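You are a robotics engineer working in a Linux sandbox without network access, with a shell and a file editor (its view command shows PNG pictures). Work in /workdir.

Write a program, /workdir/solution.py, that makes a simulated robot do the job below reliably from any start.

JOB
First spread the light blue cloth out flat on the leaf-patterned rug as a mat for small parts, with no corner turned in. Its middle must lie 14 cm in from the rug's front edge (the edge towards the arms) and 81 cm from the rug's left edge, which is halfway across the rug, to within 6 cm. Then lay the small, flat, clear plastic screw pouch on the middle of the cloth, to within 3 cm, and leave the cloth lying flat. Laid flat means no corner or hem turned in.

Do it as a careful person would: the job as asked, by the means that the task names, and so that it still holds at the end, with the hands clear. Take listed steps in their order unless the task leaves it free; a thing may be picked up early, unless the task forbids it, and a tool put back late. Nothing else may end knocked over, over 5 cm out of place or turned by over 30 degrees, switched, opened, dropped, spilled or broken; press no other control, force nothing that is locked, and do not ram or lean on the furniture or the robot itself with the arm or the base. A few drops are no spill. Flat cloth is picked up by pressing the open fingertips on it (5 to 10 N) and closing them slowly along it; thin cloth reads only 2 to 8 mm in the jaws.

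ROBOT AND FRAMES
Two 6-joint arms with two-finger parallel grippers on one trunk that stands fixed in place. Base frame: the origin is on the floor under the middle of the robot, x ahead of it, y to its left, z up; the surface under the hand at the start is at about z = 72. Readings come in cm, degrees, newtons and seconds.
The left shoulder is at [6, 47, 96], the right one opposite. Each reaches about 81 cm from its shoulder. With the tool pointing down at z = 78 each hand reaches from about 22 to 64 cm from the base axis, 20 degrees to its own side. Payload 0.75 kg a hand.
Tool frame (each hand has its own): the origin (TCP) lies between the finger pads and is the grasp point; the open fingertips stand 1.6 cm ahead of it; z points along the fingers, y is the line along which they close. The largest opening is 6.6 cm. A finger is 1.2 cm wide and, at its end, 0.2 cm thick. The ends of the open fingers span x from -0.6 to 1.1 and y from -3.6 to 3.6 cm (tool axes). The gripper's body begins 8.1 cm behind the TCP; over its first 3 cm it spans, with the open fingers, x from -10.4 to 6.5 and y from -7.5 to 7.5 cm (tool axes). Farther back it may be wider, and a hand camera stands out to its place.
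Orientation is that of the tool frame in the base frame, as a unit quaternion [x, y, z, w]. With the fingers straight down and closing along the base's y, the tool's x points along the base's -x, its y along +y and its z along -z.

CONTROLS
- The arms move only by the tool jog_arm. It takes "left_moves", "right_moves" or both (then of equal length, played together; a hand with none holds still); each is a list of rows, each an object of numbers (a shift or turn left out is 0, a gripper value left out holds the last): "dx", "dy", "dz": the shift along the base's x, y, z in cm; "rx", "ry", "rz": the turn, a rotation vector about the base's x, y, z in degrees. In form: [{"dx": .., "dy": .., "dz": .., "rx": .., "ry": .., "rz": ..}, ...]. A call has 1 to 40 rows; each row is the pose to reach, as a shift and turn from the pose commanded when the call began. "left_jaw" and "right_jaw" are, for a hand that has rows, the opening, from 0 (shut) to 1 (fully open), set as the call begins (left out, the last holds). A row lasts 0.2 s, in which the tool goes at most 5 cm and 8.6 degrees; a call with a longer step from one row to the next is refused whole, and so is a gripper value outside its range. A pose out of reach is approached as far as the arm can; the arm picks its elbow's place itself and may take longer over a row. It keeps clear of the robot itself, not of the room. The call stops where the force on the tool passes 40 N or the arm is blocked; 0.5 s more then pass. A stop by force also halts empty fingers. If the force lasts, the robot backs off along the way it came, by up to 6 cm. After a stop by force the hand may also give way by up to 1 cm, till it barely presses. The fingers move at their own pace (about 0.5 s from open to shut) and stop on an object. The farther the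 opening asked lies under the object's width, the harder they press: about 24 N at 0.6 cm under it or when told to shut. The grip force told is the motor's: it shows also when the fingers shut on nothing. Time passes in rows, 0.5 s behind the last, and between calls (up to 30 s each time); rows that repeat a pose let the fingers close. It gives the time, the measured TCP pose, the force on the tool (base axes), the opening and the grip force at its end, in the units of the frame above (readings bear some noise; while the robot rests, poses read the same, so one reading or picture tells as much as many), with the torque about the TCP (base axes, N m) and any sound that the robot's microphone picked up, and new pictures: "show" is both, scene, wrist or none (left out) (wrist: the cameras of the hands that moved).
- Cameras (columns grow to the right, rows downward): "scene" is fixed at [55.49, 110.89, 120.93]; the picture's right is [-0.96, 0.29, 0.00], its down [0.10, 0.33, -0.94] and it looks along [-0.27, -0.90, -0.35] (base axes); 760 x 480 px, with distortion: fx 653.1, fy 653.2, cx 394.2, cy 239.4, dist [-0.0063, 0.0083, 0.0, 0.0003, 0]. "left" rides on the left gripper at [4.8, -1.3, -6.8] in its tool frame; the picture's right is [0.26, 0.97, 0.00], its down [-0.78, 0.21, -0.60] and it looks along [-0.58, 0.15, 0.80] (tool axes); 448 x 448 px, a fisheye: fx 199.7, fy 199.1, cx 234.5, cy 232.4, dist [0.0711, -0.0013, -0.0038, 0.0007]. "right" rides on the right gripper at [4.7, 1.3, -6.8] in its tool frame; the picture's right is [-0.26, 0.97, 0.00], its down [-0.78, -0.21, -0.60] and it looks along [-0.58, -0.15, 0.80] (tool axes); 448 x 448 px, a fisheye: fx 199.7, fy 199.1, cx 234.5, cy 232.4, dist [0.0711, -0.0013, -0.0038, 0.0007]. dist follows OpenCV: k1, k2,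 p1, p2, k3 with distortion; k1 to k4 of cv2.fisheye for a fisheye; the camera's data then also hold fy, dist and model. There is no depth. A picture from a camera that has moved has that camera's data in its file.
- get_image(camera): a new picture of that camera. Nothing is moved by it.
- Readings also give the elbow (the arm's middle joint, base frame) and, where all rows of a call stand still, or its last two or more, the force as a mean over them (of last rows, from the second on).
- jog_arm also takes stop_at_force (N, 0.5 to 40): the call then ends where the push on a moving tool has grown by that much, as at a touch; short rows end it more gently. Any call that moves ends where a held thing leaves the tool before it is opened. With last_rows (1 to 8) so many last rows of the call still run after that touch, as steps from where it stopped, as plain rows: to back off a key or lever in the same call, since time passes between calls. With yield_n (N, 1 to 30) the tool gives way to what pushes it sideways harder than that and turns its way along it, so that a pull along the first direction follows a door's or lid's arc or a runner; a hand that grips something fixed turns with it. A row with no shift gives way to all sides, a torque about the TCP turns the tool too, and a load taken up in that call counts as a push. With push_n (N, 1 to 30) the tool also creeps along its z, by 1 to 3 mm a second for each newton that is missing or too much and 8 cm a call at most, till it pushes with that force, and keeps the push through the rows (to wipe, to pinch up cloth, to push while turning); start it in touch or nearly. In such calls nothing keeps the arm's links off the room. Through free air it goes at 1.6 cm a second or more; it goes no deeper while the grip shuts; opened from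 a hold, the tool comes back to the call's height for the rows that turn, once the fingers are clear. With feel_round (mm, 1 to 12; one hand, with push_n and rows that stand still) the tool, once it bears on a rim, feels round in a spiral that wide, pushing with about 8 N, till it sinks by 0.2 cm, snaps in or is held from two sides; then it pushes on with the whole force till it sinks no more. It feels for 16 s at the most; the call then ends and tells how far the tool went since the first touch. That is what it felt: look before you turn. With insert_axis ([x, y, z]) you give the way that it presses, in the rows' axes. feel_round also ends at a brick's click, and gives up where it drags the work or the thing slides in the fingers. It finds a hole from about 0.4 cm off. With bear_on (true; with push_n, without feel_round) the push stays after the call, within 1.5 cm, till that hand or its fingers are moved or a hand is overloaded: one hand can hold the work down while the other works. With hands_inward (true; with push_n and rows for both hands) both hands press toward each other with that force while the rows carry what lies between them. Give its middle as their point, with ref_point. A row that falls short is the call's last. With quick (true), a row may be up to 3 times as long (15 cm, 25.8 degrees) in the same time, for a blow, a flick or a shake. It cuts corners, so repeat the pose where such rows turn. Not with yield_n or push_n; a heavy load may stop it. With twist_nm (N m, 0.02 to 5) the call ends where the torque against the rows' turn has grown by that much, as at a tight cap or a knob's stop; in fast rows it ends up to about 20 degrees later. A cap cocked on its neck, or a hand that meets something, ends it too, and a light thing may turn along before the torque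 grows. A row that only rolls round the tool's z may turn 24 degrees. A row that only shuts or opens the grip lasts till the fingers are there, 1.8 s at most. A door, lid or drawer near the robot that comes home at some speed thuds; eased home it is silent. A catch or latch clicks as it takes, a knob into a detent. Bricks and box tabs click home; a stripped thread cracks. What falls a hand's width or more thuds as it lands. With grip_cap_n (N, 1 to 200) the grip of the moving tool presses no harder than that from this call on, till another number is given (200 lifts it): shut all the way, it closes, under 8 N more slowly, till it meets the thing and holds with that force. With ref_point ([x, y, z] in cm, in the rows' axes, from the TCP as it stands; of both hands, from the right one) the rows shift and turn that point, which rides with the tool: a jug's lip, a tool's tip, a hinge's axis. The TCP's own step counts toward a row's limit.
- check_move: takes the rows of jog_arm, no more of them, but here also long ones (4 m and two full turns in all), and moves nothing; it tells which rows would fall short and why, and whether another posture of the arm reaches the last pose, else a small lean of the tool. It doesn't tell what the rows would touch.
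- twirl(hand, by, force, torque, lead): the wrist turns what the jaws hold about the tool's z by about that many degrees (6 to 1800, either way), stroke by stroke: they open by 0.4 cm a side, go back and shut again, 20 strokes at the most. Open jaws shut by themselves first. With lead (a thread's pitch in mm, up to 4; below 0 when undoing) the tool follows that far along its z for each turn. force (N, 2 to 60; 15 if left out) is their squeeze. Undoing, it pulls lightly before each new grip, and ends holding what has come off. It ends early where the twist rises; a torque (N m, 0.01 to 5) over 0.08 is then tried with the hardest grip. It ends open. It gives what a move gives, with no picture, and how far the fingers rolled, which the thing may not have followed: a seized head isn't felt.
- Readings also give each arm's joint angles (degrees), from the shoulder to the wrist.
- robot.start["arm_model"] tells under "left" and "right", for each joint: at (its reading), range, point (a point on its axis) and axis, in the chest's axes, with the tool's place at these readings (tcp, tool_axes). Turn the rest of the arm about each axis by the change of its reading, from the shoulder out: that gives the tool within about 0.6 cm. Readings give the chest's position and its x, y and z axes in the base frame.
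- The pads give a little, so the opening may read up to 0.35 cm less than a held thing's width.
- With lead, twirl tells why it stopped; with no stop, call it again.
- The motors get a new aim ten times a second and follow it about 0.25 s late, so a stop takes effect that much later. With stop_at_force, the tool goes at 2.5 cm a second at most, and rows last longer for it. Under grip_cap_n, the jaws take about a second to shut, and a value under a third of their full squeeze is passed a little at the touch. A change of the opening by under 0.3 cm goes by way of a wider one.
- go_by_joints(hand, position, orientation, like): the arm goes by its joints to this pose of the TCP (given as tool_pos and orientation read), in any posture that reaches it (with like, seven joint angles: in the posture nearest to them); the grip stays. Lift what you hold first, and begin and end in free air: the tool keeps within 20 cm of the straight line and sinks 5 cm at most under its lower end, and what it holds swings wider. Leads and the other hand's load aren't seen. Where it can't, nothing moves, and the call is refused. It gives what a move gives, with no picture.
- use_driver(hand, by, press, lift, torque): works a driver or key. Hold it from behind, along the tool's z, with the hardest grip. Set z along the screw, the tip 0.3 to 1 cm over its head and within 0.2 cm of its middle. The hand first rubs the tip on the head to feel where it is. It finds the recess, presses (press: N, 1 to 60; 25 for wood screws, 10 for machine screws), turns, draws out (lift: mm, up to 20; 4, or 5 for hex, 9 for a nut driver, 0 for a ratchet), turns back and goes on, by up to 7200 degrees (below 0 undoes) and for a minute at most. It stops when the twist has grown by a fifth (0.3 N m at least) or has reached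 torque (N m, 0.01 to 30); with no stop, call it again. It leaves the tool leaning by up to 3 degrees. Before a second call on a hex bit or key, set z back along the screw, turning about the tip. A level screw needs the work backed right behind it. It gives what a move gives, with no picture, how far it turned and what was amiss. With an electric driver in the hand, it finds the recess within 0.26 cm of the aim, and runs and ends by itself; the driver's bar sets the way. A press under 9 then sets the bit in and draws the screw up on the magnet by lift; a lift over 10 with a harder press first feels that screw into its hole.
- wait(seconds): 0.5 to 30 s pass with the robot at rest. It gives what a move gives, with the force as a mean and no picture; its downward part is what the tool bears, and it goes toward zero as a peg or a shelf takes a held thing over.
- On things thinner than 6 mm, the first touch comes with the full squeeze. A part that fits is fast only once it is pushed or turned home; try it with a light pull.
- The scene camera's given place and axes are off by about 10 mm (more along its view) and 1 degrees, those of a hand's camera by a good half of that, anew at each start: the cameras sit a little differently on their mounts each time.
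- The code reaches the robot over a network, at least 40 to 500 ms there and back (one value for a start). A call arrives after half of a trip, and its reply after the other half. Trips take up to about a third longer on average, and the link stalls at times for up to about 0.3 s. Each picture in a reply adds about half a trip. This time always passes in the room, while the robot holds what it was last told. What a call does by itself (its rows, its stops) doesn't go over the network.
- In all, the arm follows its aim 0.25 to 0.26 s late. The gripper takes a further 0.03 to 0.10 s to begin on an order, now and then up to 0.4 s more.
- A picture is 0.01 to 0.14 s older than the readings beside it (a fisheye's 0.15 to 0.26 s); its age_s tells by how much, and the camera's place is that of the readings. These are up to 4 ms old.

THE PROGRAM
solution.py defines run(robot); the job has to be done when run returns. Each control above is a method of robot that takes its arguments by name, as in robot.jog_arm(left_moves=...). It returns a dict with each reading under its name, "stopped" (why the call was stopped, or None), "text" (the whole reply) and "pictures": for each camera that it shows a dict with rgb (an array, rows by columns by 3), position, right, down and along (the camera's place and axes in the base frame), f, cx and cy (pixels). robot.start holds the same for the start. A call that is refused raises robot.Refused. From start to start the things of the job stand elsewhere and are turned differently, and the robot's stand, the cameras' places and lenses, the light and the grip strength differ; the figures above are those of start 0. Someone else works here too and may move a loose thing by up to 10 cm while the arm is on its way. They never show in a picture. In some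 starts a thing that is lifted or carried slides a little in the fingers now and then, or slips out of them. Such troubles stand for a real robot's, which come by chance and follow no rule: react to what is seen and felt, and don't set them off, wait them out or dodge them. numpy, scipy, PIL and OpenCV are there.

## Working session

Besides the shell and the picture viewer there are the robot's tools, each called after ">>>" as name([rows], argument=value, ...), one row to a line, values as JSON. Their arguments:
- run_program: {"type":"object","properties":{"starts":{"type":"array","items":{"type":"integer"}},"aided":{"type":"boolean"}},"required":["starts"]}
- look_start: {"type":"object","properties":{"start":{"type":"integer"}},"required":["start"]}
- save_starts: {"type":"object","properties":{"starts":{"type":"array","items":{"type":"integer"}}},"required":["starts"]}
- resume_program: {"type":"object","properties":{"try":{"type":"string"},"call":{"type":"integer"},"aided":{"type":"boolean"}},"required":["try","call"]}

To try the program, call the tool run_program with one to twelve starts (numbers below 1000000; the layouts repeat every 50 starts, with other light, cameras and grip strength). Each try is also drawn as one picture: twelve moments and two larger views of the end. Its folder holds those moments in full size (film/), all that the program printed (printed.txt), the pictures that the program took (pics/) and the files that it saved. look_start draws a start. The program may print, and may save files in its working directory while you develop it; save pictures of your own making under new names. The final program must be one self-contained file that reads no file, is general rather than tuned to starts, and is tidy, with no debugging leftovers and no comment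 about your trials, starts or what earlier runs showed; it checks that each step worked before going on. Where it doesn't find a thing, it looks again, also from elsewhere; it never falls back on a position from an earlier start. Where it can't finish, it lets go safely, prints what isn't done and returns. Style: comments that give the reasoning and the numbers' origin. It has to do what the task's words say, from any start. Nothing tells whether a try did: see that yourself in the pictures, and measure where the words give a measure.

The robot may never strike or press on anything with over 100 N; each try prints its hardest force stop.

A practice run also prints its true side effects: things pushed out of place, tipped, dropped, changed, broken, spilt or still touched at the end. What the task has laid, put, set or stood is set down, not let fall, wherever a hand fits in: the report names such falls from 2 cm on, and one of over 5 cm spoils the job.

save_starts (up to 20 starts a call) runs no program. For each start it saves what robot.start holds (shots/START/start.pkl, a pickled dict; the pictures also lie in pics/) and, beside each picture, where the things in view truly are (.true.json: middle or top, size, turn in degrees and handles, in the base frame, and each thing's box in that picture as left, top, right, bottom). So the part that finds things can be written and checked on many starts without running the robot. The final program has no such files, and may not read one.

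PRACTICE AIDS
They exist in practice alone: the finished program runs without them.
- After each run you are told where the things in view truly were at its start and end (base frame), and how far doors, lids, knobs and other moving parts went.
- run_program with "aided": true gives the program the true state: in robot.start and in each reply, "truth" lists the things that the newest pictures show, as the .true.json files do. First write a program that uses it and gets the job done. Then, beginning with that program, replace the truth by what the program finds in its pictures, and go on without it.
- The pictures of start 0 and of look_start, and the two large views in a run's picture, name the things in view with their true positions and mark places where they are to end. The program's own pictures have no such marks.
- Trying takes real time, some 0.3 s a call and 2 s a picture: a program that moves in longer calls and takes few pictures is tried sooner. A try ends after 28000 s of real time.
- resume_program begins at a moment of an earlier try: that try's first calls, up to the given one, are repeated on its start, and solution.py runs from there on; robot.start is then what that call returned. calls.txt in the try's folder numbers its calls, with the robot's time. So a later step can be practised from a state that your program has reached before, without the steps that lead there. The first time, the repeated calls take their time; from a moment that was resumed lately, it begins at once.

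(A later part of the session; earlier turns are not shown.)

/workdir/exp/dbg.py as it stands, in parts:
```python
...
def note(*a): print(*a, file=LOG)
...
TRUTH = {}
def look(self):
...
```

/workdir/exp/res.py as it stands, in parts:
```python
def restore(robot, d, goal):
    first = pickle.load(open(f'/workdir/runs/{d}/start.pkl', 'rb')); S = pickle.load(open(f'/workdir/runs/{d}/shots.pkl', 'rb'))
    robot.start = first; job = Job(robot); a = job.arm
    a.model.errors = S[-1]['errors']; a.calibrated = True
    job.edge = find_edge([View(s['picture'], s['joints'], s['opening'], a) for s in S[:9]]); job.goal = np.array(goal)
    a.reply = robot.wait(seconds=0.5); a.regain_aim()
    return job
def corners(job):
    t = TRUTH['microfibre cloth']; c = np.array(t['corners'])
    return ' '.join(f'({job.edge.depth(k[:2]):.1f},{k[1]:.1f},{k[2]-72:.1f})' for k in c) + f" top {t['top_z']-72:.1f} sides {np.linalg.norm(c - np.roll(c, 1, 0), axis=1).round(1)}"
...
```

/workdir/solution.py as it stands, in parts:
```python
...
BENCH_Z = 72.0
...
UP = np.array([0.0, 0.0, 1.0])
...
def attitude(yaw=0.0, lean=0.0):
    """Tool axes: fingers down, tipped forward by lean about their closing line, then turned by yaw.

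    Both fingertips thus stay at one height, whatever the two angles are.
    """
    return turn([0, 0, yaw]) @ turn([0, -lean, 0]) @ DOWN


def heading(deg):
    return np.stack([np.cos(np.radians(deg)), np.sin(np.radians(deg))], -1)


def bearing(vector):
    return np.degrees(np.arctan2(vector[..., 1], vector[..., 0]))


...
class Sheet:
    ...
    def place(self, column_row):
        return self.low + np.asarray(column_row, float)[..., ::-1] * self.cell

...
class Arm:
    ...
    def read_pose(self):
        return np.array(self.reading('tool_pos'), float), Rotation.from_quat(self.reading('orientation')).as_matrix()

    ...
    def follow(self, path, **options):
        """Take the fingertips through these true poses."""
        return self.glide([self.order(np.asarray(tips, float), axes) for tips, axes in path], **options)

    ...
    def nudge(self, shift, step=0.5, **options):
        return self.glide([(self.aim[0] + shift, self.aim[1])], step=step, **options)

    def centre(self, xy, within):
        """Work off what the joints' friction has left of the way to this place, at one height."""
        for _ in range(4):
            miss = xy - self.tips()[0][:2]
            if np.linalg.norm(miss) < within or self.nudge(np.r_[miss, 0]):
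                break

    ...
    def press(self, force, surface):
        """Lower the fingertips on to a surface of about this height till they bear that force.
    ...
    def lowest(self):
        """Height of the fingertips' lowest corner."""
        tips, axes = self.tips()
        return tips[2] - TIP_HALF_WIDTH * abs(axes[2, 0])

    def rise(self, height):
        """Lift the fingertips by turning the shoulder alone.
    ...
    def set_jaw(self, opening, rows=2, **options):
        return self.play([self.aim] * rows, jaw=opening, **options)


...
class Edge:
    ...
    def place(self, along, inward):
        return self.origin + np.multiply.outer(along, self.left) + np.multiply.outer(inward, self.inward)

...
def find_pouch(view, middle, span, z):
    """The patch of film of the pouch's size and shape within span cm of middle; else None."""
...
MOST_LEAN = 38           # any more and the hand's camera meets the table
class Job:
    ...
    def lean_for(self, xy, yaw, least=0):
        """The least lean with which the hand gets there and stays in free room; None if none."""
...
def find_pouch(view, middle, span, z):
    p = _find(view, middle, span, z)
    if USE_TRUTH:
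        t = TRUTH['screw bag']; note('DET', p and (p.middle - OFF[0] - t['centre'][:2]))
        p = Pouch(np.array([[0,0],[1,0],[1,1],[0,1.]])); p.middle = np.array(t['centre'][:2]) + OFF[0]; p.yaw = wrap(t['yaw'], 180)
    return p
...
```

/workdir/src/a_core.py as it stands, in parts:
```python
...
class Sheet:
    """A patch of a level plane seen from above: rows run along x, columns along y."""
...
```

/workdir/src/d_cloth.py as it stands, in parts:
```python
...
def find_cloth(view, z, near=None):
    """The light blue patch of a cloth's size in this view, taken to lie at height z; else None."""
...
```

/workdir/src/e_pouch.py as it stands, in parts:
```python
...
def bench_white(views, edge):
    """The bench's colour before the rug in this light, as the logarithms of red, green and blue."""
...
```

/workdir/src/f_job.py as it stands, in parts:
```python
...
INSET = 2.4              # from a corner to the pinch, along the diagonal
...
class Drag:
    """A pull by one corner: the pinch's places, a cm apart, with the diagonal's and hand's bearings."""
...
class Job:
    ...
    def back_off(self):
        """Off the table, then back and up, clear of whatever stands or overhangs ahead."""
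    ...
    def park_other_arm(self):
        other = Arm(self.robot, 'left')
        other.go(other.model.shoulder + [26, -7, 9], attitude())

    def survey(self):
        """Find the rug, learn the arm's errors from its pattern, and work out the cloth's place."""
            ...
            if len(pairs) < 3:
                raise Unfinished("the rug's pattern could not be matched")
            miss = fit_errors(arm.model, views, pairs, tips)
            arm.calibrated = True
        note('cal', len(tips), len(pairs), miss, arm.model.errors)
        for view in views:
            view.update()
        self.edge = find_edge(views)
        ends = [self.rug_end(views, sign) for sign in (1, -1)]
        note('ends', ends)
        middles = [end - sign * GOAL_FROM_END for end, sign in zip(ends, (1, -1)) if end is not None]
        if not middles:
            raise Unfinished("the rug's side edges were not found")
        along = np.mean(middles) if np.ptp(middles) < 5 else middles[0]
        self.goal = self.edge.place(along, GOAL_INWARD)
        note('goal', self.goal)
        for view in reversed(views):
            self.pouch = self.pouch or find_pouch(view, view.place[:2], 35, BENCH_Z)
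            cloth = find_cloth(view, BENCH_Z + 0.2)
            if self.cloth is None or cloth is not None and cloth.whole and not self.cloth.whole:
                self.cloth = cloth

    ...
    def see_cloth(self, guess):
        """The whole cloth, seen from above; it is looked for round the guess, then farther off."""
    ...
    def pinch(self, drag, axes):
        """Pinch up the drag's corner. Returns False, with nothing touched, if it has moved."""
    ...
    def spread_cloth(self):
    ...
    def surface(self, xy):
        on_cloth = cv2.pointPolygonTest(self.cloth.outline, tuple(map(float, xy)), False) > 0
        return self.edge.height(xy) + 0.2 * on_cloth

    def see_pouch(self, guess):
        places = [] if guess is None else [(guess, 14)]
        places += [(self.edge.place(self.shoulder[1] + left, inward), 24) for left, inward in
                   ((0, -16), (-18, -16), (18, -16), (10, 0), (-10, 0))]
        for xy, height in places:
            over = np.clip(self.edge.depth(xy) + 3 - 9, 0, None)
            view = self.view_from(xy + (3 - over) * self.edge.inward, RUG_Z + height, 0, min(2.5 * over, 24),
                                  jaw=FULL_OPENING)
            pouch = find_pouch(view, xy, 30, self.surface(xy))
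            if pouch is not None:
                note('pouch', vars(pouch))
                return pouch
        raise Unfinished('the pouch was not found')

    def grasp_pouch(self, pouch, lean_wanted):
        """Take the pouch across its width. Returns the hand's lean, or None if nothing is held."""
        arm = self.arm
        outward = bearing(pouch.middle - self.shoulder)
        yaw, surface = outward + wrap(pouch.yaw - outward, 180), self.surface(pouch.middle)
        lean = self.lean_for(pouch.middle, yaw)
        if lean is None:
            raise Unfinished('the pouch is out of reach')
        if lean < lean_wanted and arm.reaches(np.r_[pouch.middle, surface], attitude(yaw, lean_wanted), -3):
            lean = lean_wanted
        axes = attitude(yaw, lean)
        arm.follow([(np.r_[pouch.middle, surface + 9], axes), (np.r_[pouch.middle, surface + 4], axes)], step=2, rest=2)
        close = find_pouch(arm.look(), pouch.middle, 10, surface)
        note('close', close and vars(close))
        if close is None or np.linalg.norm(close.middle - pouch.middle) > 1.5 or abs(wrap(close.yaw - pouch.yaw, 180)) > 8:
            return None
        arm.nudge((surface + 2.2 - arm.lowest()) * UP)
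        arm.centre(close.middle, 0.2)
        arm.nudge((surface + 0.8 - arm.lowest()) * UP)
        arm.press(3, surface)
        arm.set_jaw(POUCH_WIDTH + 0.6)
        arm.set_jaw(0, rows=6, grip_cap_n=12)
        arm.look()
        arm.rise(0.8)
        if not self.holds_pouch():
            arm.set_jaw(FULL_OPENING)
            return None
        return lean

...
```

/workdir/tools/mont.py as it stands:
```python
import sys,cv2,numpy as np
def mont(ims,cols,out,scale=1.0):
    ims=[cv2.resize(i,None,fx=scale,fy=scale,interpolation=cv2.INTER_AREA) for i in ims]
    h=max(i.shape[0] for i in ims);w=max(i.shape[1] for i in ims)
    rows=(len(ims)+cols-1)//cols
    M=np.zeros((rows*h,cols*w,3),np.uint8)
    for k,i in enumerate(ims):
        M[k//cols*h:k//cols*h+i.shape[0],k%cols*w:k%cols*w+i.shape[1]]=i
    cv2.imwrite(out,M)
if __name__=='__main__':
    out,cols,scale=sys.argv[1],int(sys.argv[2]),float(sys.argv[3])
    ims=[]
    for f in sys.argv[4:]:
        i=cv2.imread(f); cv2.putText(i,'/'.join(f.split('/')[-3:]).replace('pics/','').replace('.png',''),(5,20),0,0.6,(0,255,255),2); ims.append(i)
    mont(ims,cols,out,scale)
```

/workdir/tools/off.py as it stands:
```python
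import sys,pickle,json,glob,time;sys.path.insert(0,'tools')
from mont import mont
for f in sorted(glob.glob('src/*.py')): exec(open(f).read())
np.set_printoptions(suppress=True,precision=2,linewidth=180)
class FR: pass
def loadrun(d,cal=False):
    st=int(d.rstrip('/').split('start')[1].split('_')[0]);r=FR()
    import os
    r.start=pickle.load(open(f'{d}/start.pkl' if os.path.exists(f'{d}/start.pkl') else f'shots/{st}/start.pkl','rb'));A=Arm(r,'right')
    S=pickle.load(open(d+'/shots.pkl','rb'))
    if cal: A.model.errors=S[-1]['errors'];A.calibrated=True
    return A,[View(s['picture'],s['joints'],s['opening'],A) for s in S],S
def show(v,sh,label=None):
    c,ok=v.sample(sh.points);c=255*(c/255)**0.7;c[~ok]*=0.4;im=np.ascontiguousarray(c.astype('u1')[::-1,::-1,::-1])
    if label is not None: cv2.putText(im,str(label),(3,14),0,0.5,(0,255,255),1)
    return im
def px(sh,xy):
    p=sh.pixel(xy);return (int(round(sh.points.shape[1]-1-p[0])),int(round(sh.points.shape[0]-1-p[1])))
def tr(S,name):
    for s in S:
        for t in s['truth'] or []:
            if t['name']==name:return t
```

```bash
cd /workdir && cat > tools/t24.py <<'E'
exec(open('tools/off.py').read())
rows=[]
for s,k in [(26,15),(19,15),(39,15)]:
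    d=f'runs/013_start{s}'; A,V,S=loadrun(d,True)
    ims=[cv2.resize(V[j].rgb[90:330,90:330,::-1],None,fx=1.7,fy=1.7,interpolation=cv2.INTER_CUBIC) for j in (k-5,k-2,k-1)]
    t=[t for t in S[k]['truth'] if t['name']=='microfibre cloth'][0]; c=np.array(t['corners'][0][:2])
    ims.append(cv2.resize(show(V[k],Sheet(c-[12,4],c+[4,12],72.6,0.04)),(408,408)))
    rows.append(np.hstack(ims))
cv2.imwrite('view/p.png',np.vstack(rows))
E
python3 tools/t24.py; F='s/ +/ /g; s/\[ /[/g; s/ \]/]/g; s/tips=//; s/TRUE bag.*//'; awk '/shot 10/{f=1} f' runs/013_start26/log.txt | sed -E "$F" | head -38 | cut -c1-200
```

```text
 shot 10 TRUE cloth [32.2, -28.2, 72.1] top 72.2 sides [14.6 14.7 14.7 14.7] z [72.1 72.1 72.1 72.2] 
corner shift [0.11 -0.]
 t=64 n=7 [37.74 -33.76 73.19] low=72.88 lean=34 roll=-0.5 yaw=-32 lag=[-0.15 -0.3 0.16] F=[-6. -5.1 8.1] w=2.21 
 t=65 n=2 [37.76 -33.73 73.04] low=72.73 lean=34 roll=-0.5 yaw=-32 lag=[-0.13 -0.27 0.2] F=[-3.3 -3.5 7.1] w=2.21 
 t=66 n=2 [37.72 -33.76 72.88] low=72.57 lean=34 roll=-0.5 yaw=-32 lag=[-0.17 -0.3 0.19] F=[-4.9 -3.9 7.7] w=2.21 
 t=68 n=2 [37.75 -33.73 72.69] low=72.38 lean=34 roll=-0.5 yaw=-32 lag=[-0.13 -0.27 0.16] F=[-5.5 -4.9 7.1] w=2.21 
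 t=69 n=2 [37.75 -33.71 72.56] low=72.25 lean=34 roll=-0.5 yaw=-32 lag=[-0.13 -0.24 0.18] F=[-4.3 -4.5 7.3] w=2.21 
 t=70 n=2 [37.78 -33.68 72.51] low=72.20 lean=34 roll=-0.4 yaw=-32 lag=[-0.1 -0.22 0.29] F=[-5.7 -4.9 9.3] w=2.21 
 t=72 n=2 [37.89 -33.63 72.51] low=72.20 lean=34 roll=-0.1 yaw=-32 lag=[0. -0.17 0.44] F=[-4.5 -4.5 11.1] w=2.21 
 t=73 n=2 [37.99 -33.6 72.5] low=72.19 lean=34 roll=0.0 yaw=-32 lag=[0.1 -0.14 0.59] F=[-6.9 -5.8 16.1] w=2.19 
 t=75 n=2 [38.1 -33.47 72.49] low=72.18 lean=34 roll=0.3 yaw=-31 lag=[0.2 -0.02 0.58] F=[-3.5 -2.2 12.5] w=1.59 {'jaw': 1.3} 
 t=77 n=2 [38.12 -33.46 72.48] low=72.17 lean=34 roll=-0.0 yaw=-31 lag=[0.22 0. 0.57] F=[-6.1 -4.2 13.3] w=0.62 {'jaw': 0.7} 
 t=78 n=2 [38.13 -33.45 72.48] low=72.17 lean=34 roll=0.2 yaw=-32 lag=[0.23 0.01 0.57] F=[-2.4 -2.9 13.8] w=0.18 {'jaw': 0.0} 
 t=80 n=2 [38.14 -33.45 72.48] low=72.17 lean=34 roll=0.3 yaw=-32 lag=[0.24 0.01 0.57] F=[-3.1 -2.4 13.6] w=0.18 {'jaw': 0.0} 
 t=82 n=6 [38.4 -33.12 72.97] low=72.66 lean=34 roll=1.4 yaw=-32 lag=[-0.44 -0.52 -0.87] F=[2.2 3.1 -10.] w=0.18 
 t=83 n=2 [38.52 -32.95 73.32] low=73.01 lean=34 roll=1.9 yaw=-32 lag=[-0.46 -0.48 -0.83] F=[3.2 2.6 -9.9] w=0.18 
 t=86 n=11 [43.2 -32.94 76.62] low=76.32 lean=33 roll=-0.9 yaw=-13 lag=[-0.6 -0.35 -0.78] F=[-4. -0.9 -2.7] w=0.18 
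 shot 11 TRUE cloth [37.1, -30.1, 73.2] top 77.6 sides [13.4 13.4 14.7 14.6] z [77.6 72.1 72.1 72.2] 
holds [0.3 0.32 0.34 0.32 0.33 0.32]
 t=92 n=20 [53.61 -34.68 77.11] low=76.81 lean=33 roll=-0.2 yaw=-11 lag=[-0.43 0.11 -0.28] F=[-10. -4.7 6.4] w=0.18 
 shot 12 TRUE cloth [47.3, -32.1, 73.6] top 78.2 sides [13.1 13.6 14.7 14.7] z [78.2 72.5 72.1 72.6] 
holds [-0.13 0.34 0.36 0.34 0.31 0.34]
 t=98 n=21 [62.82 -43.91 73.36] low=73.06 lean=33 roll=-0.1 yaw=-27 lag=[-0.35 0.14 -0.44] F=[-11.5 -2.6 5.4] w=0.18 
 shot 13 TRUE cloth [57.0, -39.2, 72.7] top 74.3 sides [13.6 13.8 14.7 14.8] z [74.3 72.5 72.5 72.6] 
holds [0.32 0.39 0.37 0.3 0.35 0.44]
 t=100 n=2 [62.75 -43.98 73.06] low=72.76 lean=33 roll=-0.3 yaw=-27 lag=[-0.41 0.07 -0.34] F=[-11.9 -2. 7.4] w=0.18 
 t=101 n=2 [62.83 -44.03 72.83] low=72.52 lean=33 roll=-0.4 yaw=-27 lag=[-0.33 0.02 -0.17] F=[-13.7 -2.3 10.] w=0.18 
 t=103 n=2 [62.95 -44.05 72.81] low=72.50 lean=34 roll=-0.2 yaw=-27 lag=[-0.22 0. 0.21] F=[-13.9 -2. 12.] w=0.18 
 t=105 n=2 [63. -44.05 72.83] low=72.52 lean=34 roll=-0.1 yaw=-27 lag=[-0.17 0. 0.23] F=[-0.4 0.5 1.] w=1.29 {'jaw': 1.3} 
 t=107 n=2 [62.98 -44.02 72.85] low=72.55 lean=34 roll=-0.1 yaw=-27 lag=[-0.19 0.03 0.25] F=[-6.9 -1.7 1.7] w=2.18 {'jaw': 2.2} 
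 t=108 n=2 [63. -44. 72.86] low=72.56 lean=33 roll=0.0 yaw=-27 lag=[-0.17 0.05 0.26] F=[0.3 1.1 0.3] w=3.18 {'jaw': 3.2} 
 shot 14 TRUE cloth [57.1, -39.3, 72.5] top 73.2 sides [14.3 14.4 14.7 14.8] z [73.2 72.5 72.5 72.6] 
 t=112 n=8 [63.09 -44.02 72.91] low=72.61 lean=34 roll=0.1 yaw=-28 lag=[-1.14 -0.16 -2.7] F=[5. 1.1 -8.1] w=3.19 
 t=114 n=5 [63.78 -43.84 74.74] low=74.42 lean=35 roll=1.4 yaw=-28 lag=[-1.06 -0.1 -2.69] F=[5.3 1. -7.6] w=3.19 
 t=116 n=7 [55.37 -44.36 78.74] low=78.43 lean=34 roll=0.3 yaw=-28 lag=[-0.36 -0.2 -1.65] F=[13.2 1.5 -7.3] w=3.19 
 t=118 n=6 [53.3 -39.47 86.4] low=86.23 lean=18 roll=-0.3 yaw=-0 lag=[-0.46 -0.07 -1.99] F=[0. -0.2 -9.8] w=6.62 {'jaw': 6.6} 
 shot 15 TRUE cloth [57.1, -39.3, 72.5] top 73.3 sides [14.4 14.5 14.7 14.8] z [73.3 72.5 72.5 72.6] 
SEEN True [56.98 -39.29] 219.9 [14.69 14.52 14.37 14.67]
```

View /workdir/view/p.png

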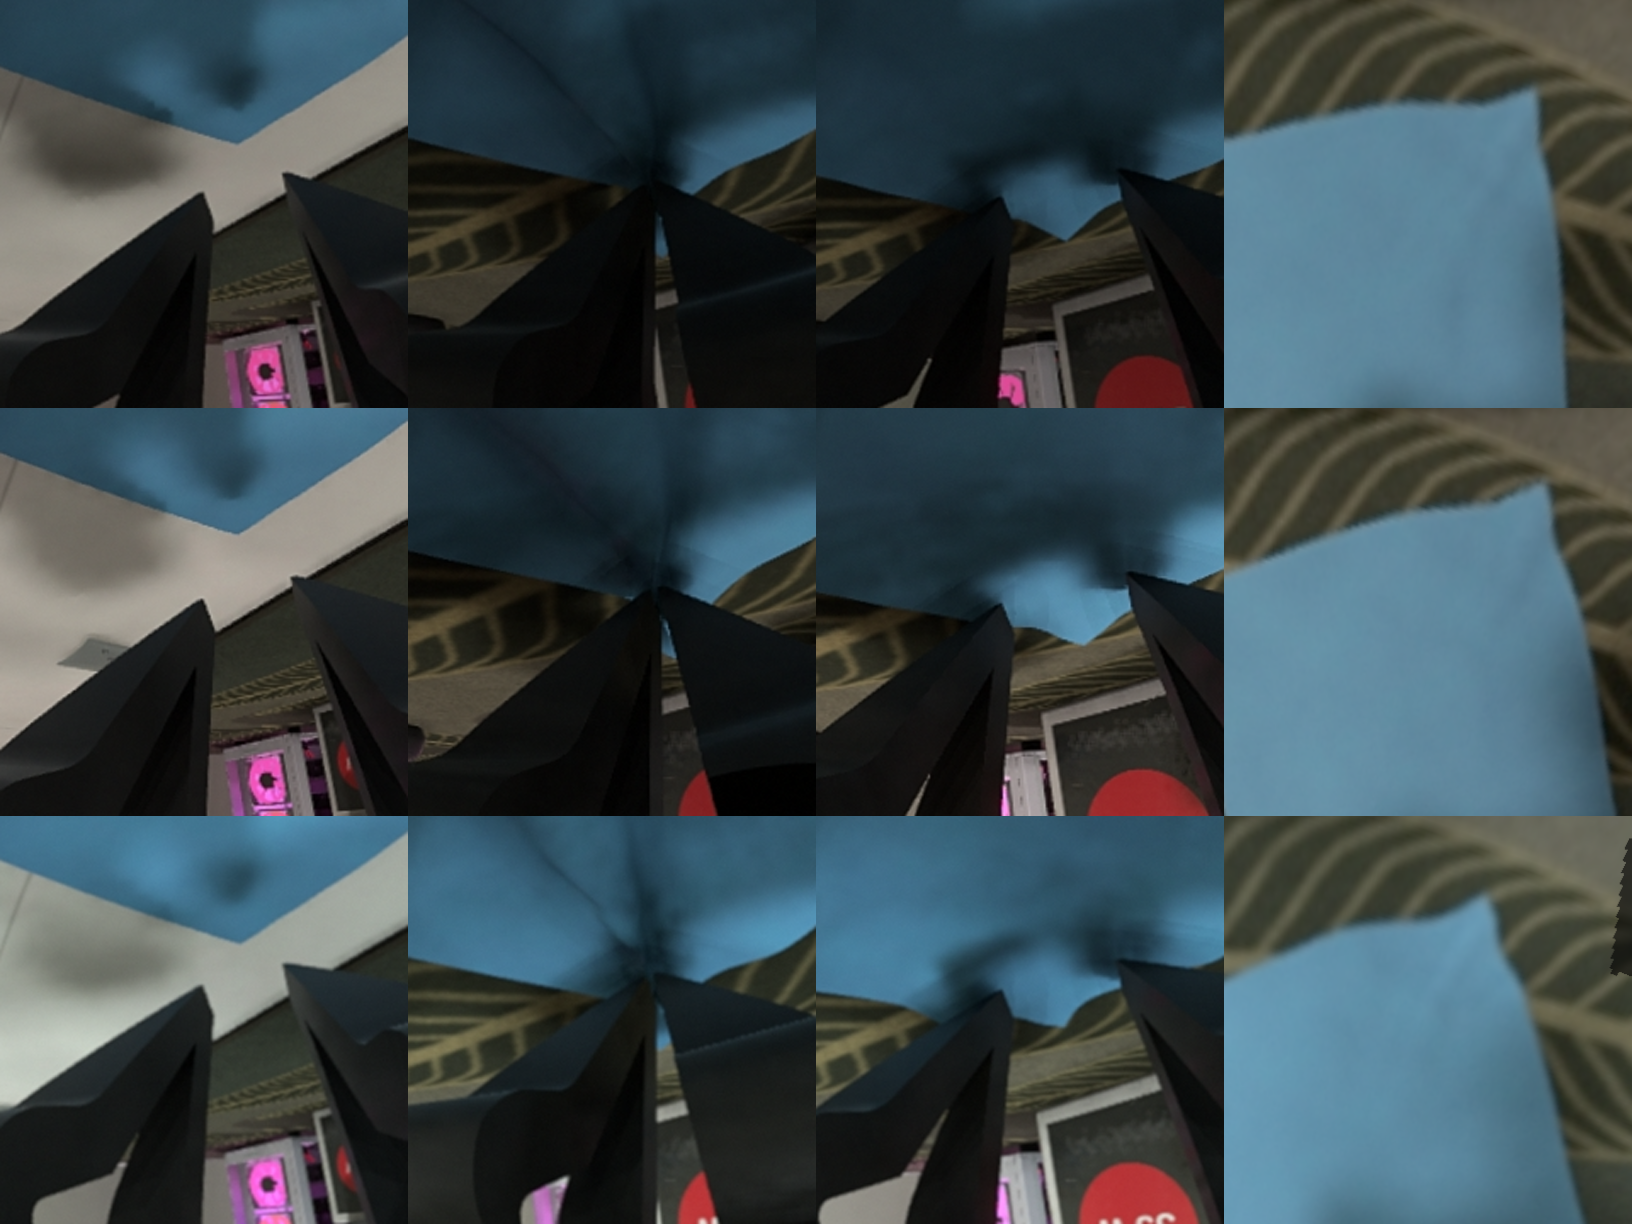

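```bash
cd /workdir && sed -n 40,62p runs/013_start26/calls.txt | cut -c1-120; grep -n "n=21\|t=98" runs/013_start26/log.txt | cut -c1-60
```

```text
40 92.1 s jog_arm
41 92.5 s get_image
42 98.2 s jog_arm
43 98.5 s get_image
44 100.0 s jog_arm
45 101.4 s jog_arm
46 102.7 s jog_arm
47 105.1 s jog_arm
48 106.6 s jog_arm
49 108.5 s jog_arm
50 108.9 s get_image
51 111.7 s jog_arm
52 113.6 s jog_arm
53 115.9 s jog_arm
54 118.2 s jog_arm
55 118.6 s get_image
56 122.3 s jog_arm
57 122.8 s get_image
58 124.6 s jog_arm
59 125.0 s get_image
60 128.2 s jog_arm
61 128.7 s get_image
62 130.4 s jog_arm
50:    t=98 n=21 tips=[ 62.82 -43.91  73.36] low=73.06 lean=
```

```bash
cd /workdir && python3 - <<'E'
s=open('src/f_job.py').read()
s=s.replace("find_pouch(view, view.place[:2], 35, BENCH_Z)","find_pouch(view, view.place[:2], 35, BENCH_Z, self.white)").replace("find_pouch(view, xy, 30, self.surface(xy))","find_pouch(view, xy, 30, self.surface(xy), self.white)").replace("10, surface)\n        note('close'","10, surface, self.white)\n        note('close'")
s=s.replace("        ends = [self.rug_end","        self.white = bench_white(views, self.edge)\n        ends = [self.rug_end")
open('src/f_job.py','w').write(s)
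E
cat > exp/e10.py <<'E'
def state(tag):
    t = TRUTH['microfibre cloth']; c = np.array(t['corners'])
    note('C', tag, t['centre'], 'top', t['top_z'], 'z', c[:, 2], 'sides', np.linalg.norm(c - np.roll(c, 1, 0), axis=1).round(1))
def _run(robot):
    job = Job(robot); job.park_other_arm(); job.survey(); job.spread_cloth(); a = job.arm; state('first')
    def corner():
        cloth = job.cloth; c = cloth.corners[np.argmax(cloth.corners @ heading(-40))]; b = bearing(c - cloth.middle); return c, b
    def done(tag): job.back_off(); job.see_cloth(job.goal); state(tag)
    def repinch(force, gap, tag):
        c, b = corner(); p = c - INSET * heading(b); axes = attitude(b + 10, 33.25)
        if not job.pinch(Drag(c, np.array([p, p]), np.array([b, b]), None, 0), axes): note('C nopinch'); job.back_off(); return
        a.rise(0.8); a.follow([(np.r_[p - 0.7 * heading(b), 76], axes), (np.r_[p + 0.1 * heading(b), 73.8], axes)], step=0.8)
        a.press(force, 72.6)
        for part in (0.4, 0.7, 1): a.set_jaw(part * gap)
        done(tag)
    def pat(inset, gap, gap2, force, tag):
        c, b = corner(); p = c - inset * heading(b); axes = attitude(b + 10, 33.25)
        a.follow([(np.r_[p, 80], axes), (np.r_[p, 75.5], axes)], step=2, rest=2, jaw=gap); a.centre(p, 0.25)
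        a.nudge((73.3 - a.lowest()) * UP); a.press(force, 72.6)
        if gap2 != gap:
            for part in (0.5, 1): a.set_jaw(gap + part * (gap2 - gap))
        done(tag)
    pat(1.2, 0, 0, 3, 'pat 1.2')
    repinch(9, 3.2, 'F9 3.2')
    pat(2.4, 0.8, 3.0, 5, 'spread 2.4')
    repinch(5, 4.2, 'F5 4.2')
    pat(2.0, 0, 0, 3, 'pat 2.0')
    repinch(0.1, 3.2, 'F0 3.2')
    pat(3.2, 1.5, 4.0, 5, 'spread 3.2')
E
cat src/*.py exp/dbg.py exp/e10.py > solution.py
```

```text
(no output)
```

>>> run_program(starts=[23,30], aided=true)

```text
start 23: the program ran to its end; ended at 324 s after 183 calls; force stops 0; side effects: none; picture: runs/014_start23/film.png
truly, at the start (base frame, cm): microfibre cloth middle [32.2, -28.2, 72.1]; rug front top [56.0, -27.0, 72.4], turned -90.0 degrees; screw bag middle [25.5, -54.8, 72.2], turned -114.0 degrees; alcohol pad middle [34.0, 30.0, 73.4], turned -90.0 degrees; dropper cap middle [64.3, 8.8, 78.9], turned 0.0 degrees; blue brush middle [22.0, 31.3, 72.3], turned -82.0 degrees; plastic spudger middle [26.0, 31.0, 72.2], turned -94.0 degrees
truly, at the end (base frame, cm): microfibre cloth middle [58.3, -41.5, 72.5]; rug front top [56.0, -27.0, 72.4], turned -90.0 degrees; screw bag middle [25.5, -54.8, 72.2], turned -114.0 degrees; alcohol pad middle [34.0, 30.0, 73.4], turned -90.0 degrees; plastic spudger middle [26.0, 31.0, 72.2], turned -94.0 degrees; blue brush middle [22.0, 31.3, 72.3], turned -82.0 degrees; computer mouse middle [60.4, -70.9, 74.1], turned -94.0 degrees; star pillow middle [51.3, 54.5, 75.5]
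truly, parts that move: laptop lid turns from 0 (shut) to 130 (open) degrees: -0 at the start, -0 to -0 on the way, -0 at the end; front fan screw turns from 0 (shut) to 1800 (open) degrees: -0 at the start, -0 to -0 on the way, -0 at the end; board power button slides from 0 (shut) to 1 (open) mm: -0 at the start, -0 to -0 on the way, -0 at the end; right fan screw turns from 0 (shut) to 1800 (open) degrees: -0 at the start, -0 to -0 on the way, -0 at the end; fan rotor turns from 0 (shut) to 360 (open) degrees: -0 at the start, -0 to -0 on the way, -0 at the end; near controller right stick turns from -22 (shut) to 22 (open) degrees: -0 at the start, -0 to -0 on the way, -0 at the end; near controller left stick turns from -22 (shut) to 22 (open) degrees: -0 at the start, -0 to -0 on the way, -0 at the end

start 30: the program ran to its end; ended at 347 s after 203 calls; force stops 0; side effects: none; picture: runs/014_start30/film.png
truly, at the start (base frame, cm): microfibre cloth middle [37.1, -28.2, 72.1]; rug front top [61.0, -27.0, 72.4], turned -90.0 degrees; screw bag middle [29.2, -52.9, 72.2], turned 153.0 degrees; blue brush middle [27.0, 31.3, 72.3], turned -82.0 degrees; alcohol pad middle [39.0, 30.0, 73.4], turned -90.0 degrees; plastic spudger middle [31.0, 31.0, 72.2], turned -94.0 degrees
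truly, at the end (base frame, cm): microfibre cloth middle [64.6, -40.6, 72.5]; rug front top [61.0, -27.0, 72.4], turned -90.0 degrees; screw bag middle [29.2, -52.9, 72.2], turned 153.0 degrees; alcohol pad middle [39.0, 30.0, 73.4], turned -90.0 degrees; plastic spudger middle [31.0, 31.0, 72.2], turned -94.0 degrees; blue brush middle [27.0, 31.3, 72.3], turned -82.0 degrees; star pillow middle [56.3, 54.5, 75.5]; computer mouse middle [65.4, -70.9, 74.1], turned -94.0 degrees
truly, parts that move: laptop lid turns from 0 (shut) to 130 (open) degrees: -0 at the start, -0 to -0 on the way, -0 at the end; near controller right stick turns from -22 (shut) to 22 (open) degrees: -0 at the start, -0 to -0 on the way, -0 at the end; near controller left stick turns from -22 (shut) to 22 (open) degrees: -0 at the start, -0 to -0 on the way, -0 at the end; fan rotor turns from 0 (shut) to 360 (open) degrees: -0 at the start, -0 to -0 on the way, -0 at the end
```

```bash
cd /workdir && for d in runs/014_*; do echo $d; grep -E '^(C|Trace)' $d/log.txt; done
```

```text
runs/014_start23
C first [57.4, -39.9, 72.5] top 73.0 z [73.  72.5 72.5 72.6] sides [14.4 14.4 14.7 14.8]
C pat 1.2 [57.5, -39.9, 72.5] top 72.8 z [72.8 72.5 72.5 72.6] sides [14.6 14.7 14.7 14.7]
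C F9 3.2 [58.0, -40.4, 72.5] top 73.2 z [73.2 72.5 72.5 72.6] sides [13.7 14.3 14.8 14.7]
C spread 2.4 [58.0, -40.4, 72.5] top 73.3 z [73.3 72.5 72.5 72.6] sides [14.1 14.6 14.8 14.8]
C F5 4.2 [58.4, -40.9, 72.6] top 73.5 z [73.1 72.5 72.5 72.6] sides [12.9 14.4 14.7 14.8]
C pat 2.0 [58.4, -40.9, 72.6] top 73.3 z [73.1 72.5 72.5 72.6] sides [13.3 14.4 14.7 14.8]
C F0 3.2 [58.4, -41.2, 72.6] top 73.6 z [73.4 72.5 72.5 72.6] sides [12.9 14.3 14.7 14.8]
C spread 3.2 [58.3, -41.5, 72.5] top 73.4 z [73.4 72.5 72.5 72.6] sides [14.  14.5 14.8 14.8]
runs/014_start30
C first [62.3, -39.5, 72.5] top 73.3 z [73.3 72.5 72.5 72.6] sides [14.4 14.6 14.7 14.8]
C pat 1.2 [62.3, -39.5, 72.5] top 72.9 z [72.9 72.5 72.5 72.6] sides [14.6 14.7 14.7 14.8]
C F9 3.2 [63.1, -39.9, 72.5] top 73.6 z [73.6 72.5 72.5 72.6] sides [14.1 14.3 14.7 14.8]
C spread 2.4 [63.6, -40.2, 72.5] top 73.4 z [73.4 72.5 72.5 72.6] sides [14.2 14.3 14.7 14.7]
C F5 4.2 [64.0, -40.4, 72.6] top 74.1 z [73.1 72.5 72.5 72.6] sides [14.2 13.3 14.7 14.8]
C pat 2.0 [64.0, -40.4, 72.6] top 74.0 z [73.1 72.5 72.5 72.6] sides [14.4 13.6 14.7 14.8]
C F0 3.2 [64.5, -40.7, 72.6] top 74.1 z [73.5 72.5 72.5 72.6] sides [13.8 13.2 14.7 14.8]
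C spread 3.2 [64.6, -40.6, 72.5] top 73.5 z [73.5 72.5 72.5 72.6] sides [13.9 14.3 14.7 14.8]
```

```bash
cd /workdir && cat > tools/t25.py <<'E'
exec(open('tools/off.py').read())
import re
ims=[]
for d in sys.argv[1:]:
    A,V,S=loadrun(d,True); L=open(d+'/log.txt').read().split('\n'); ids=[]
    for i,l in enumerate(L):
        m=re.match(r'\s+shot (\d+)',l)
        if m: last=int(m.group(1))
        if l.startswith('SEEN'): ids.append(last)
    for k in ids[1:]:
        t=[t for t in S[k]['truth'] if t['name']=='microfibre cloth'][0]; c=np.array(t['corners'])
        C=find_cloth(V[k],72.6); box=cv2.boxPoints(cv2.minAreaRect(C.outline))
        gaps=[-cv2.pointPolygonTest(C.outline,tuple(map(float,b)),True) for b in box]
        hull=cv2.convexHull(C.outline); dent=max(cv2.pointPolygonTest(hull,tuple(map(float,p)),True) for p in C.outline)
        print(d[5:],k,'true',np.linalg.norm(c-np.roll(c,-1,0),axis=1).round(1),t['top_z'],'seen',C.sides.round(1),round(C.area),'gaps',np.round(gaps,1),'dent %.1f'%dent,np.round(cv2.minAreaRect(C.outline)[1],1))
        ims.append(show(V[k],Sheet(C.middle-11,C.middle+11,72.6,0.1),f'{d[5:]}:{k}')[:220,:220])
while len(ims)%7: ims.append(ims[0]*0)
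cv2.imwrite('view/p.png',np.vstack([np.hstack(ims[i:i+7]) for i in range(0,len(ims),7)]))
E
python3 tools/t25.py runs/014_* runs/011_start29 runs/011_start31 runs/010_start12
```

```text
014_start23 15 true [14.4 14.7 14.8 14.4] 73.0 seen [14.7 14.6 14.3 14.6] 219 gaps [0.2 0.7 0.4 1.1] dent 0.4 [15.3 15.4]
014_start23 16 true [14.7 14.7 14.7 14.6] 72.8 seen [14.6 14.7 14.3 14.6] 221 gaps [0.2 0.8 0.6 1.1] dent 0.3 [15.3 15.5]
014_start23 18 true [14.3 14.8 14.7 13.7] 73.2 seen [14.1 14.5 14.4 14.6] 217 gaps [0.2 0.9 1.1 1.1] dent 0.5 [15.4 15.6]
014_start23 19 true [14.6 14.8 14.8 14.1] 73.3 seen [14.2 14.6 14.5 14.6] 219 gaps [0.2 0.9 0.9 1. ] dent 0.5 [15.4 15.6]
014_start23 21 true [14.4 14.7 14.8 12.9] 73.5 seen [13.1 14.3 14.4 14.5] 209 gaps [0.2 0.8 1.5 1. ] dent 0.5 [15.  15.4]
014_start23 22 true [14.4 14.7 14.8 13.3] 73.3 seen [13.6 14.3 14.4 14.5] 212 gaps [0.2 0.8 1.3 1.1] dent 0.4 [15.3 15.4]
014_start23 24 true [14.3 14.7 14.8 12.9] 73.6 seen [13.3 14.2 14.4 14.6] 208 gaps [0.2 0.6 1.3 0.9] dent 0.7 [15.1 15.1]
014_start23 25 true [14.5 14.8 14.8 14. ] 73.4 seen [14.3 14.5 14.5 14.7] 218 gaps [0.2 0.8 0.8 1. ] dent 0.5 [15.3 15.6]
014_start30 15 true [14.6 14.7 14.8 14.4] 73.3 seen [14.6 14.8 14.3 14.6] 219 gaps [0.2 0.7 0.4 1. ] dent 0.5 [15.3 15.4]
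014_start30 16 true [14.7 14.7 14.8 14.6] 72.9 seen [14.6 14.6 14.5 14.5] 221 gaps [0.2 0.8 0.5 1. ] dent 0.3 [15.4 15.4]
014_start30 18 true [14.3 14.7 14.8 14.1] 73.6 seen [14.7 14.5 14.6 14.5] 218 gaps [0.2 0.8 0.7 1. ] dent 0.8 [15.4 15.5]
014_start30 19 true [14.3 14.7 14.7 14.2] 73.4 seen [14.4 14.5 14.6 14.6] 220 gaps [0.2 0.8 0.9 1. ] dent 0.5 [15.5 15.6]
014_start30 23 true [13.3 14.7 14.8 14.2] 74.1 seen [14.1 13.4 14.4 14.6] 215 gaps [0.2 0.6 2.1 1.8] dent 1.0 [16.3 15.2]
014_start30 24 true [13.6 14.7 14.8 14.4] 74.0 seen [14.4 13.6 14.4 14.6] 217 gaps [0.2 0.6 1.9 2. ] dent 1.1 [16.5 15.2]
014_start30 28 true [13.2 14.7 14.8 13.8] 74.1 seen [14.  13.2 14.5 14.6] 212 gaps [0.2 0.6 2.2 1.8] dent 1.2 [16.3 15.1]
014_start30 31 true [14.3 14.7 14.8 13.9] 73.5 seen [14.3 14.2 14.5 14.6] 217 gaps [0.2 0.8 1.1 1. ] dent 0.6 [15.4 15.5]
011_start29 31 true [14.7 10.9 14.4 11.7] 73.5 seen [14.8 11.4 14.6 11.1] 167 gaps [0.6 0.2 0.8 0.7] dent 0.4 [11.8 15.5]
011_start31 31 true [11.7 14.8 11.  12.7] 74.5 seen [12.7 11.6 14.6 10.7] 172 gaps [0.5 2.  1.8 0.4] dent 0.6 [14.8 13. ]
010_start12 15 true [14.1 10.5 14.8 14.5] 74.0 seen [14.  14.5 10.6 14.6] 192 gaps [0.3 0.8 0.8 3.7] dent 0.3 [14.6 15.5]
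010_start12 24 true [14.4 10.5 14.8 14.5] 73.9 seen [13.9 14.8 10.7 14.6] 191 gaps [0.2 0.8 0.7 3.5] dent 0.4 [14.4 15.6]
```

View /workdir/view/p.png

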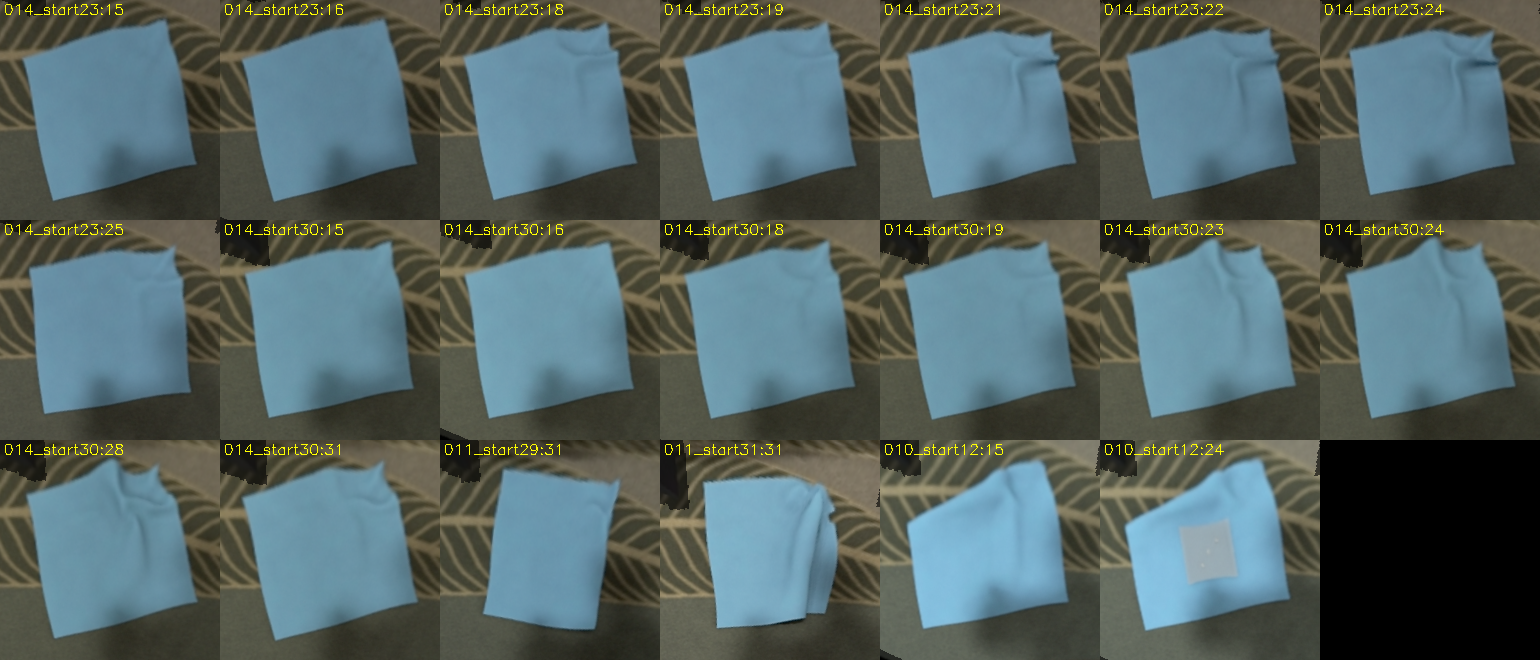

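```bash
cd /workdir && cat > exp/e11.py <<'E'
def stroke(job, towards, way, length, force=3, inset=1.8, push=True, fine=2.0):
    a = job.arm; cloth = job.cloth
    c = cloth.corners[np.argmax(cloth.corners @ heading(towards))]; b = bearing(c - cloth.middle); p = c - inset * heading(b)
    way = b if way is None else way; q = p + length * heading(way); yaw = bearing(p - job.shoulder)
    lean = job.lean_for(q, yaw, job.lean_for(p, yaw) or 0); lean = MOST_LEAN if lean is None else lean; axes = attitude(yaw, lean)
    a.follow([(np.r_[p, 80], axes), (np.r_[p, 75.5], axes)], step=2, rest=2, jaw=0); a.centre(p, 0.25)
    a.nudge((73.3 - a.lowest()) * UP); a.press(force, 72.6)
    n = math.ceil(length / fine)
    for k in range(n):
        a.nudge(np.r_[length / n * heading(way), 0], step=0.4, **(dict(push_n=force) if push else {}))
        if push: a.aim = (np.r_[a.aim[0][:2], a.read_pose()[0][2]], a.aim[1])
        a.look(); note('C', k, corners(job))
    job.back_off(); job.see_cloth(job.goal); note('C end', corners(job))
def _run(robot):
    job = restore(robot, '010_start12', [64.31, -39.77]); job.see_cloth(job.goal); note('C before', corners(job))
    stroke(job, -135, -135, 8, push=False)
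    stroke(job, 45, 45, 8, push=True)
    stroke(job, -45, None, 2, push=False)
E
cat src/*.py exp/dbg.py exp/res.py exp/e11.py > solution.py
```

```text
(no output)
```

>>> resume_program(try="010_start12", call=59, aided=true)

```text
start 12: the program ran to its end; ended at 204 s after 63 calls; force stops 0; side effects: none; picture: runs/015_start12/film.png
truly, at the start (base frame, cm): microfibre cloth middle [37.1, -28.2, 72.1]; rug front top [61.0, -27.0, 72.4], turned -90.0 degrees; screw bag middle [40.3, -43.9, 72.2], turned 47.0 degrees; blue brush middle [27.0, 31.3, 72.3], turned -82.0 degrees; alcohol pad middle [39.0, 30.0, 73.4], turned -90.0 degrees; plastic spudger middle [31.0, 31.0, 72.2], turned -94.0 degrees; dropper cap middle [69.3, 8.8, 78.9], turned 0.0 degrees
truly, at the end (base frame, cm): microfibre cloth middle [63.6, -39.4, 72.5]; rug front top [61.0, -27.0, 72.4], turned -90.0 degrees; screw bag middle [40.4, -44.0, 72.2], turned 45.0 degrees; alcohol pad middle [39.0, 30.0, 73.4], turned -90.0 degrees; plastic spudger middle [31.0, 31.0, 72.2], turned -94.0 degrees; blue brush middle [27.0, 31.3, 72.3], turned -82.0 degrees; star pillow middle [56.3, 54.5, 75.5]; computer mouse middle [65.4, -70.9, 74.1], turned -94.0 degrees
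truly, parts that move: laptop lid turns from 0 (shut) to 130 (open) degrees: -0 at the start, -0 to -0 on the way, -0 at the end; fan rotor turns from 0 (shut) to 360 (open) degrees: -0 at the start, -0 to -0 on the way, -0 at the end; near controller right stick turns from -22 (shut) to 22 (open) degrees: -0 at the start, -0 to -0 on the way, -0 at the end; near controller left stick turns from -22 (shut) to 22 (open) degrees: -0 at the start, -0 to -0 on the way, -0 at the end
```

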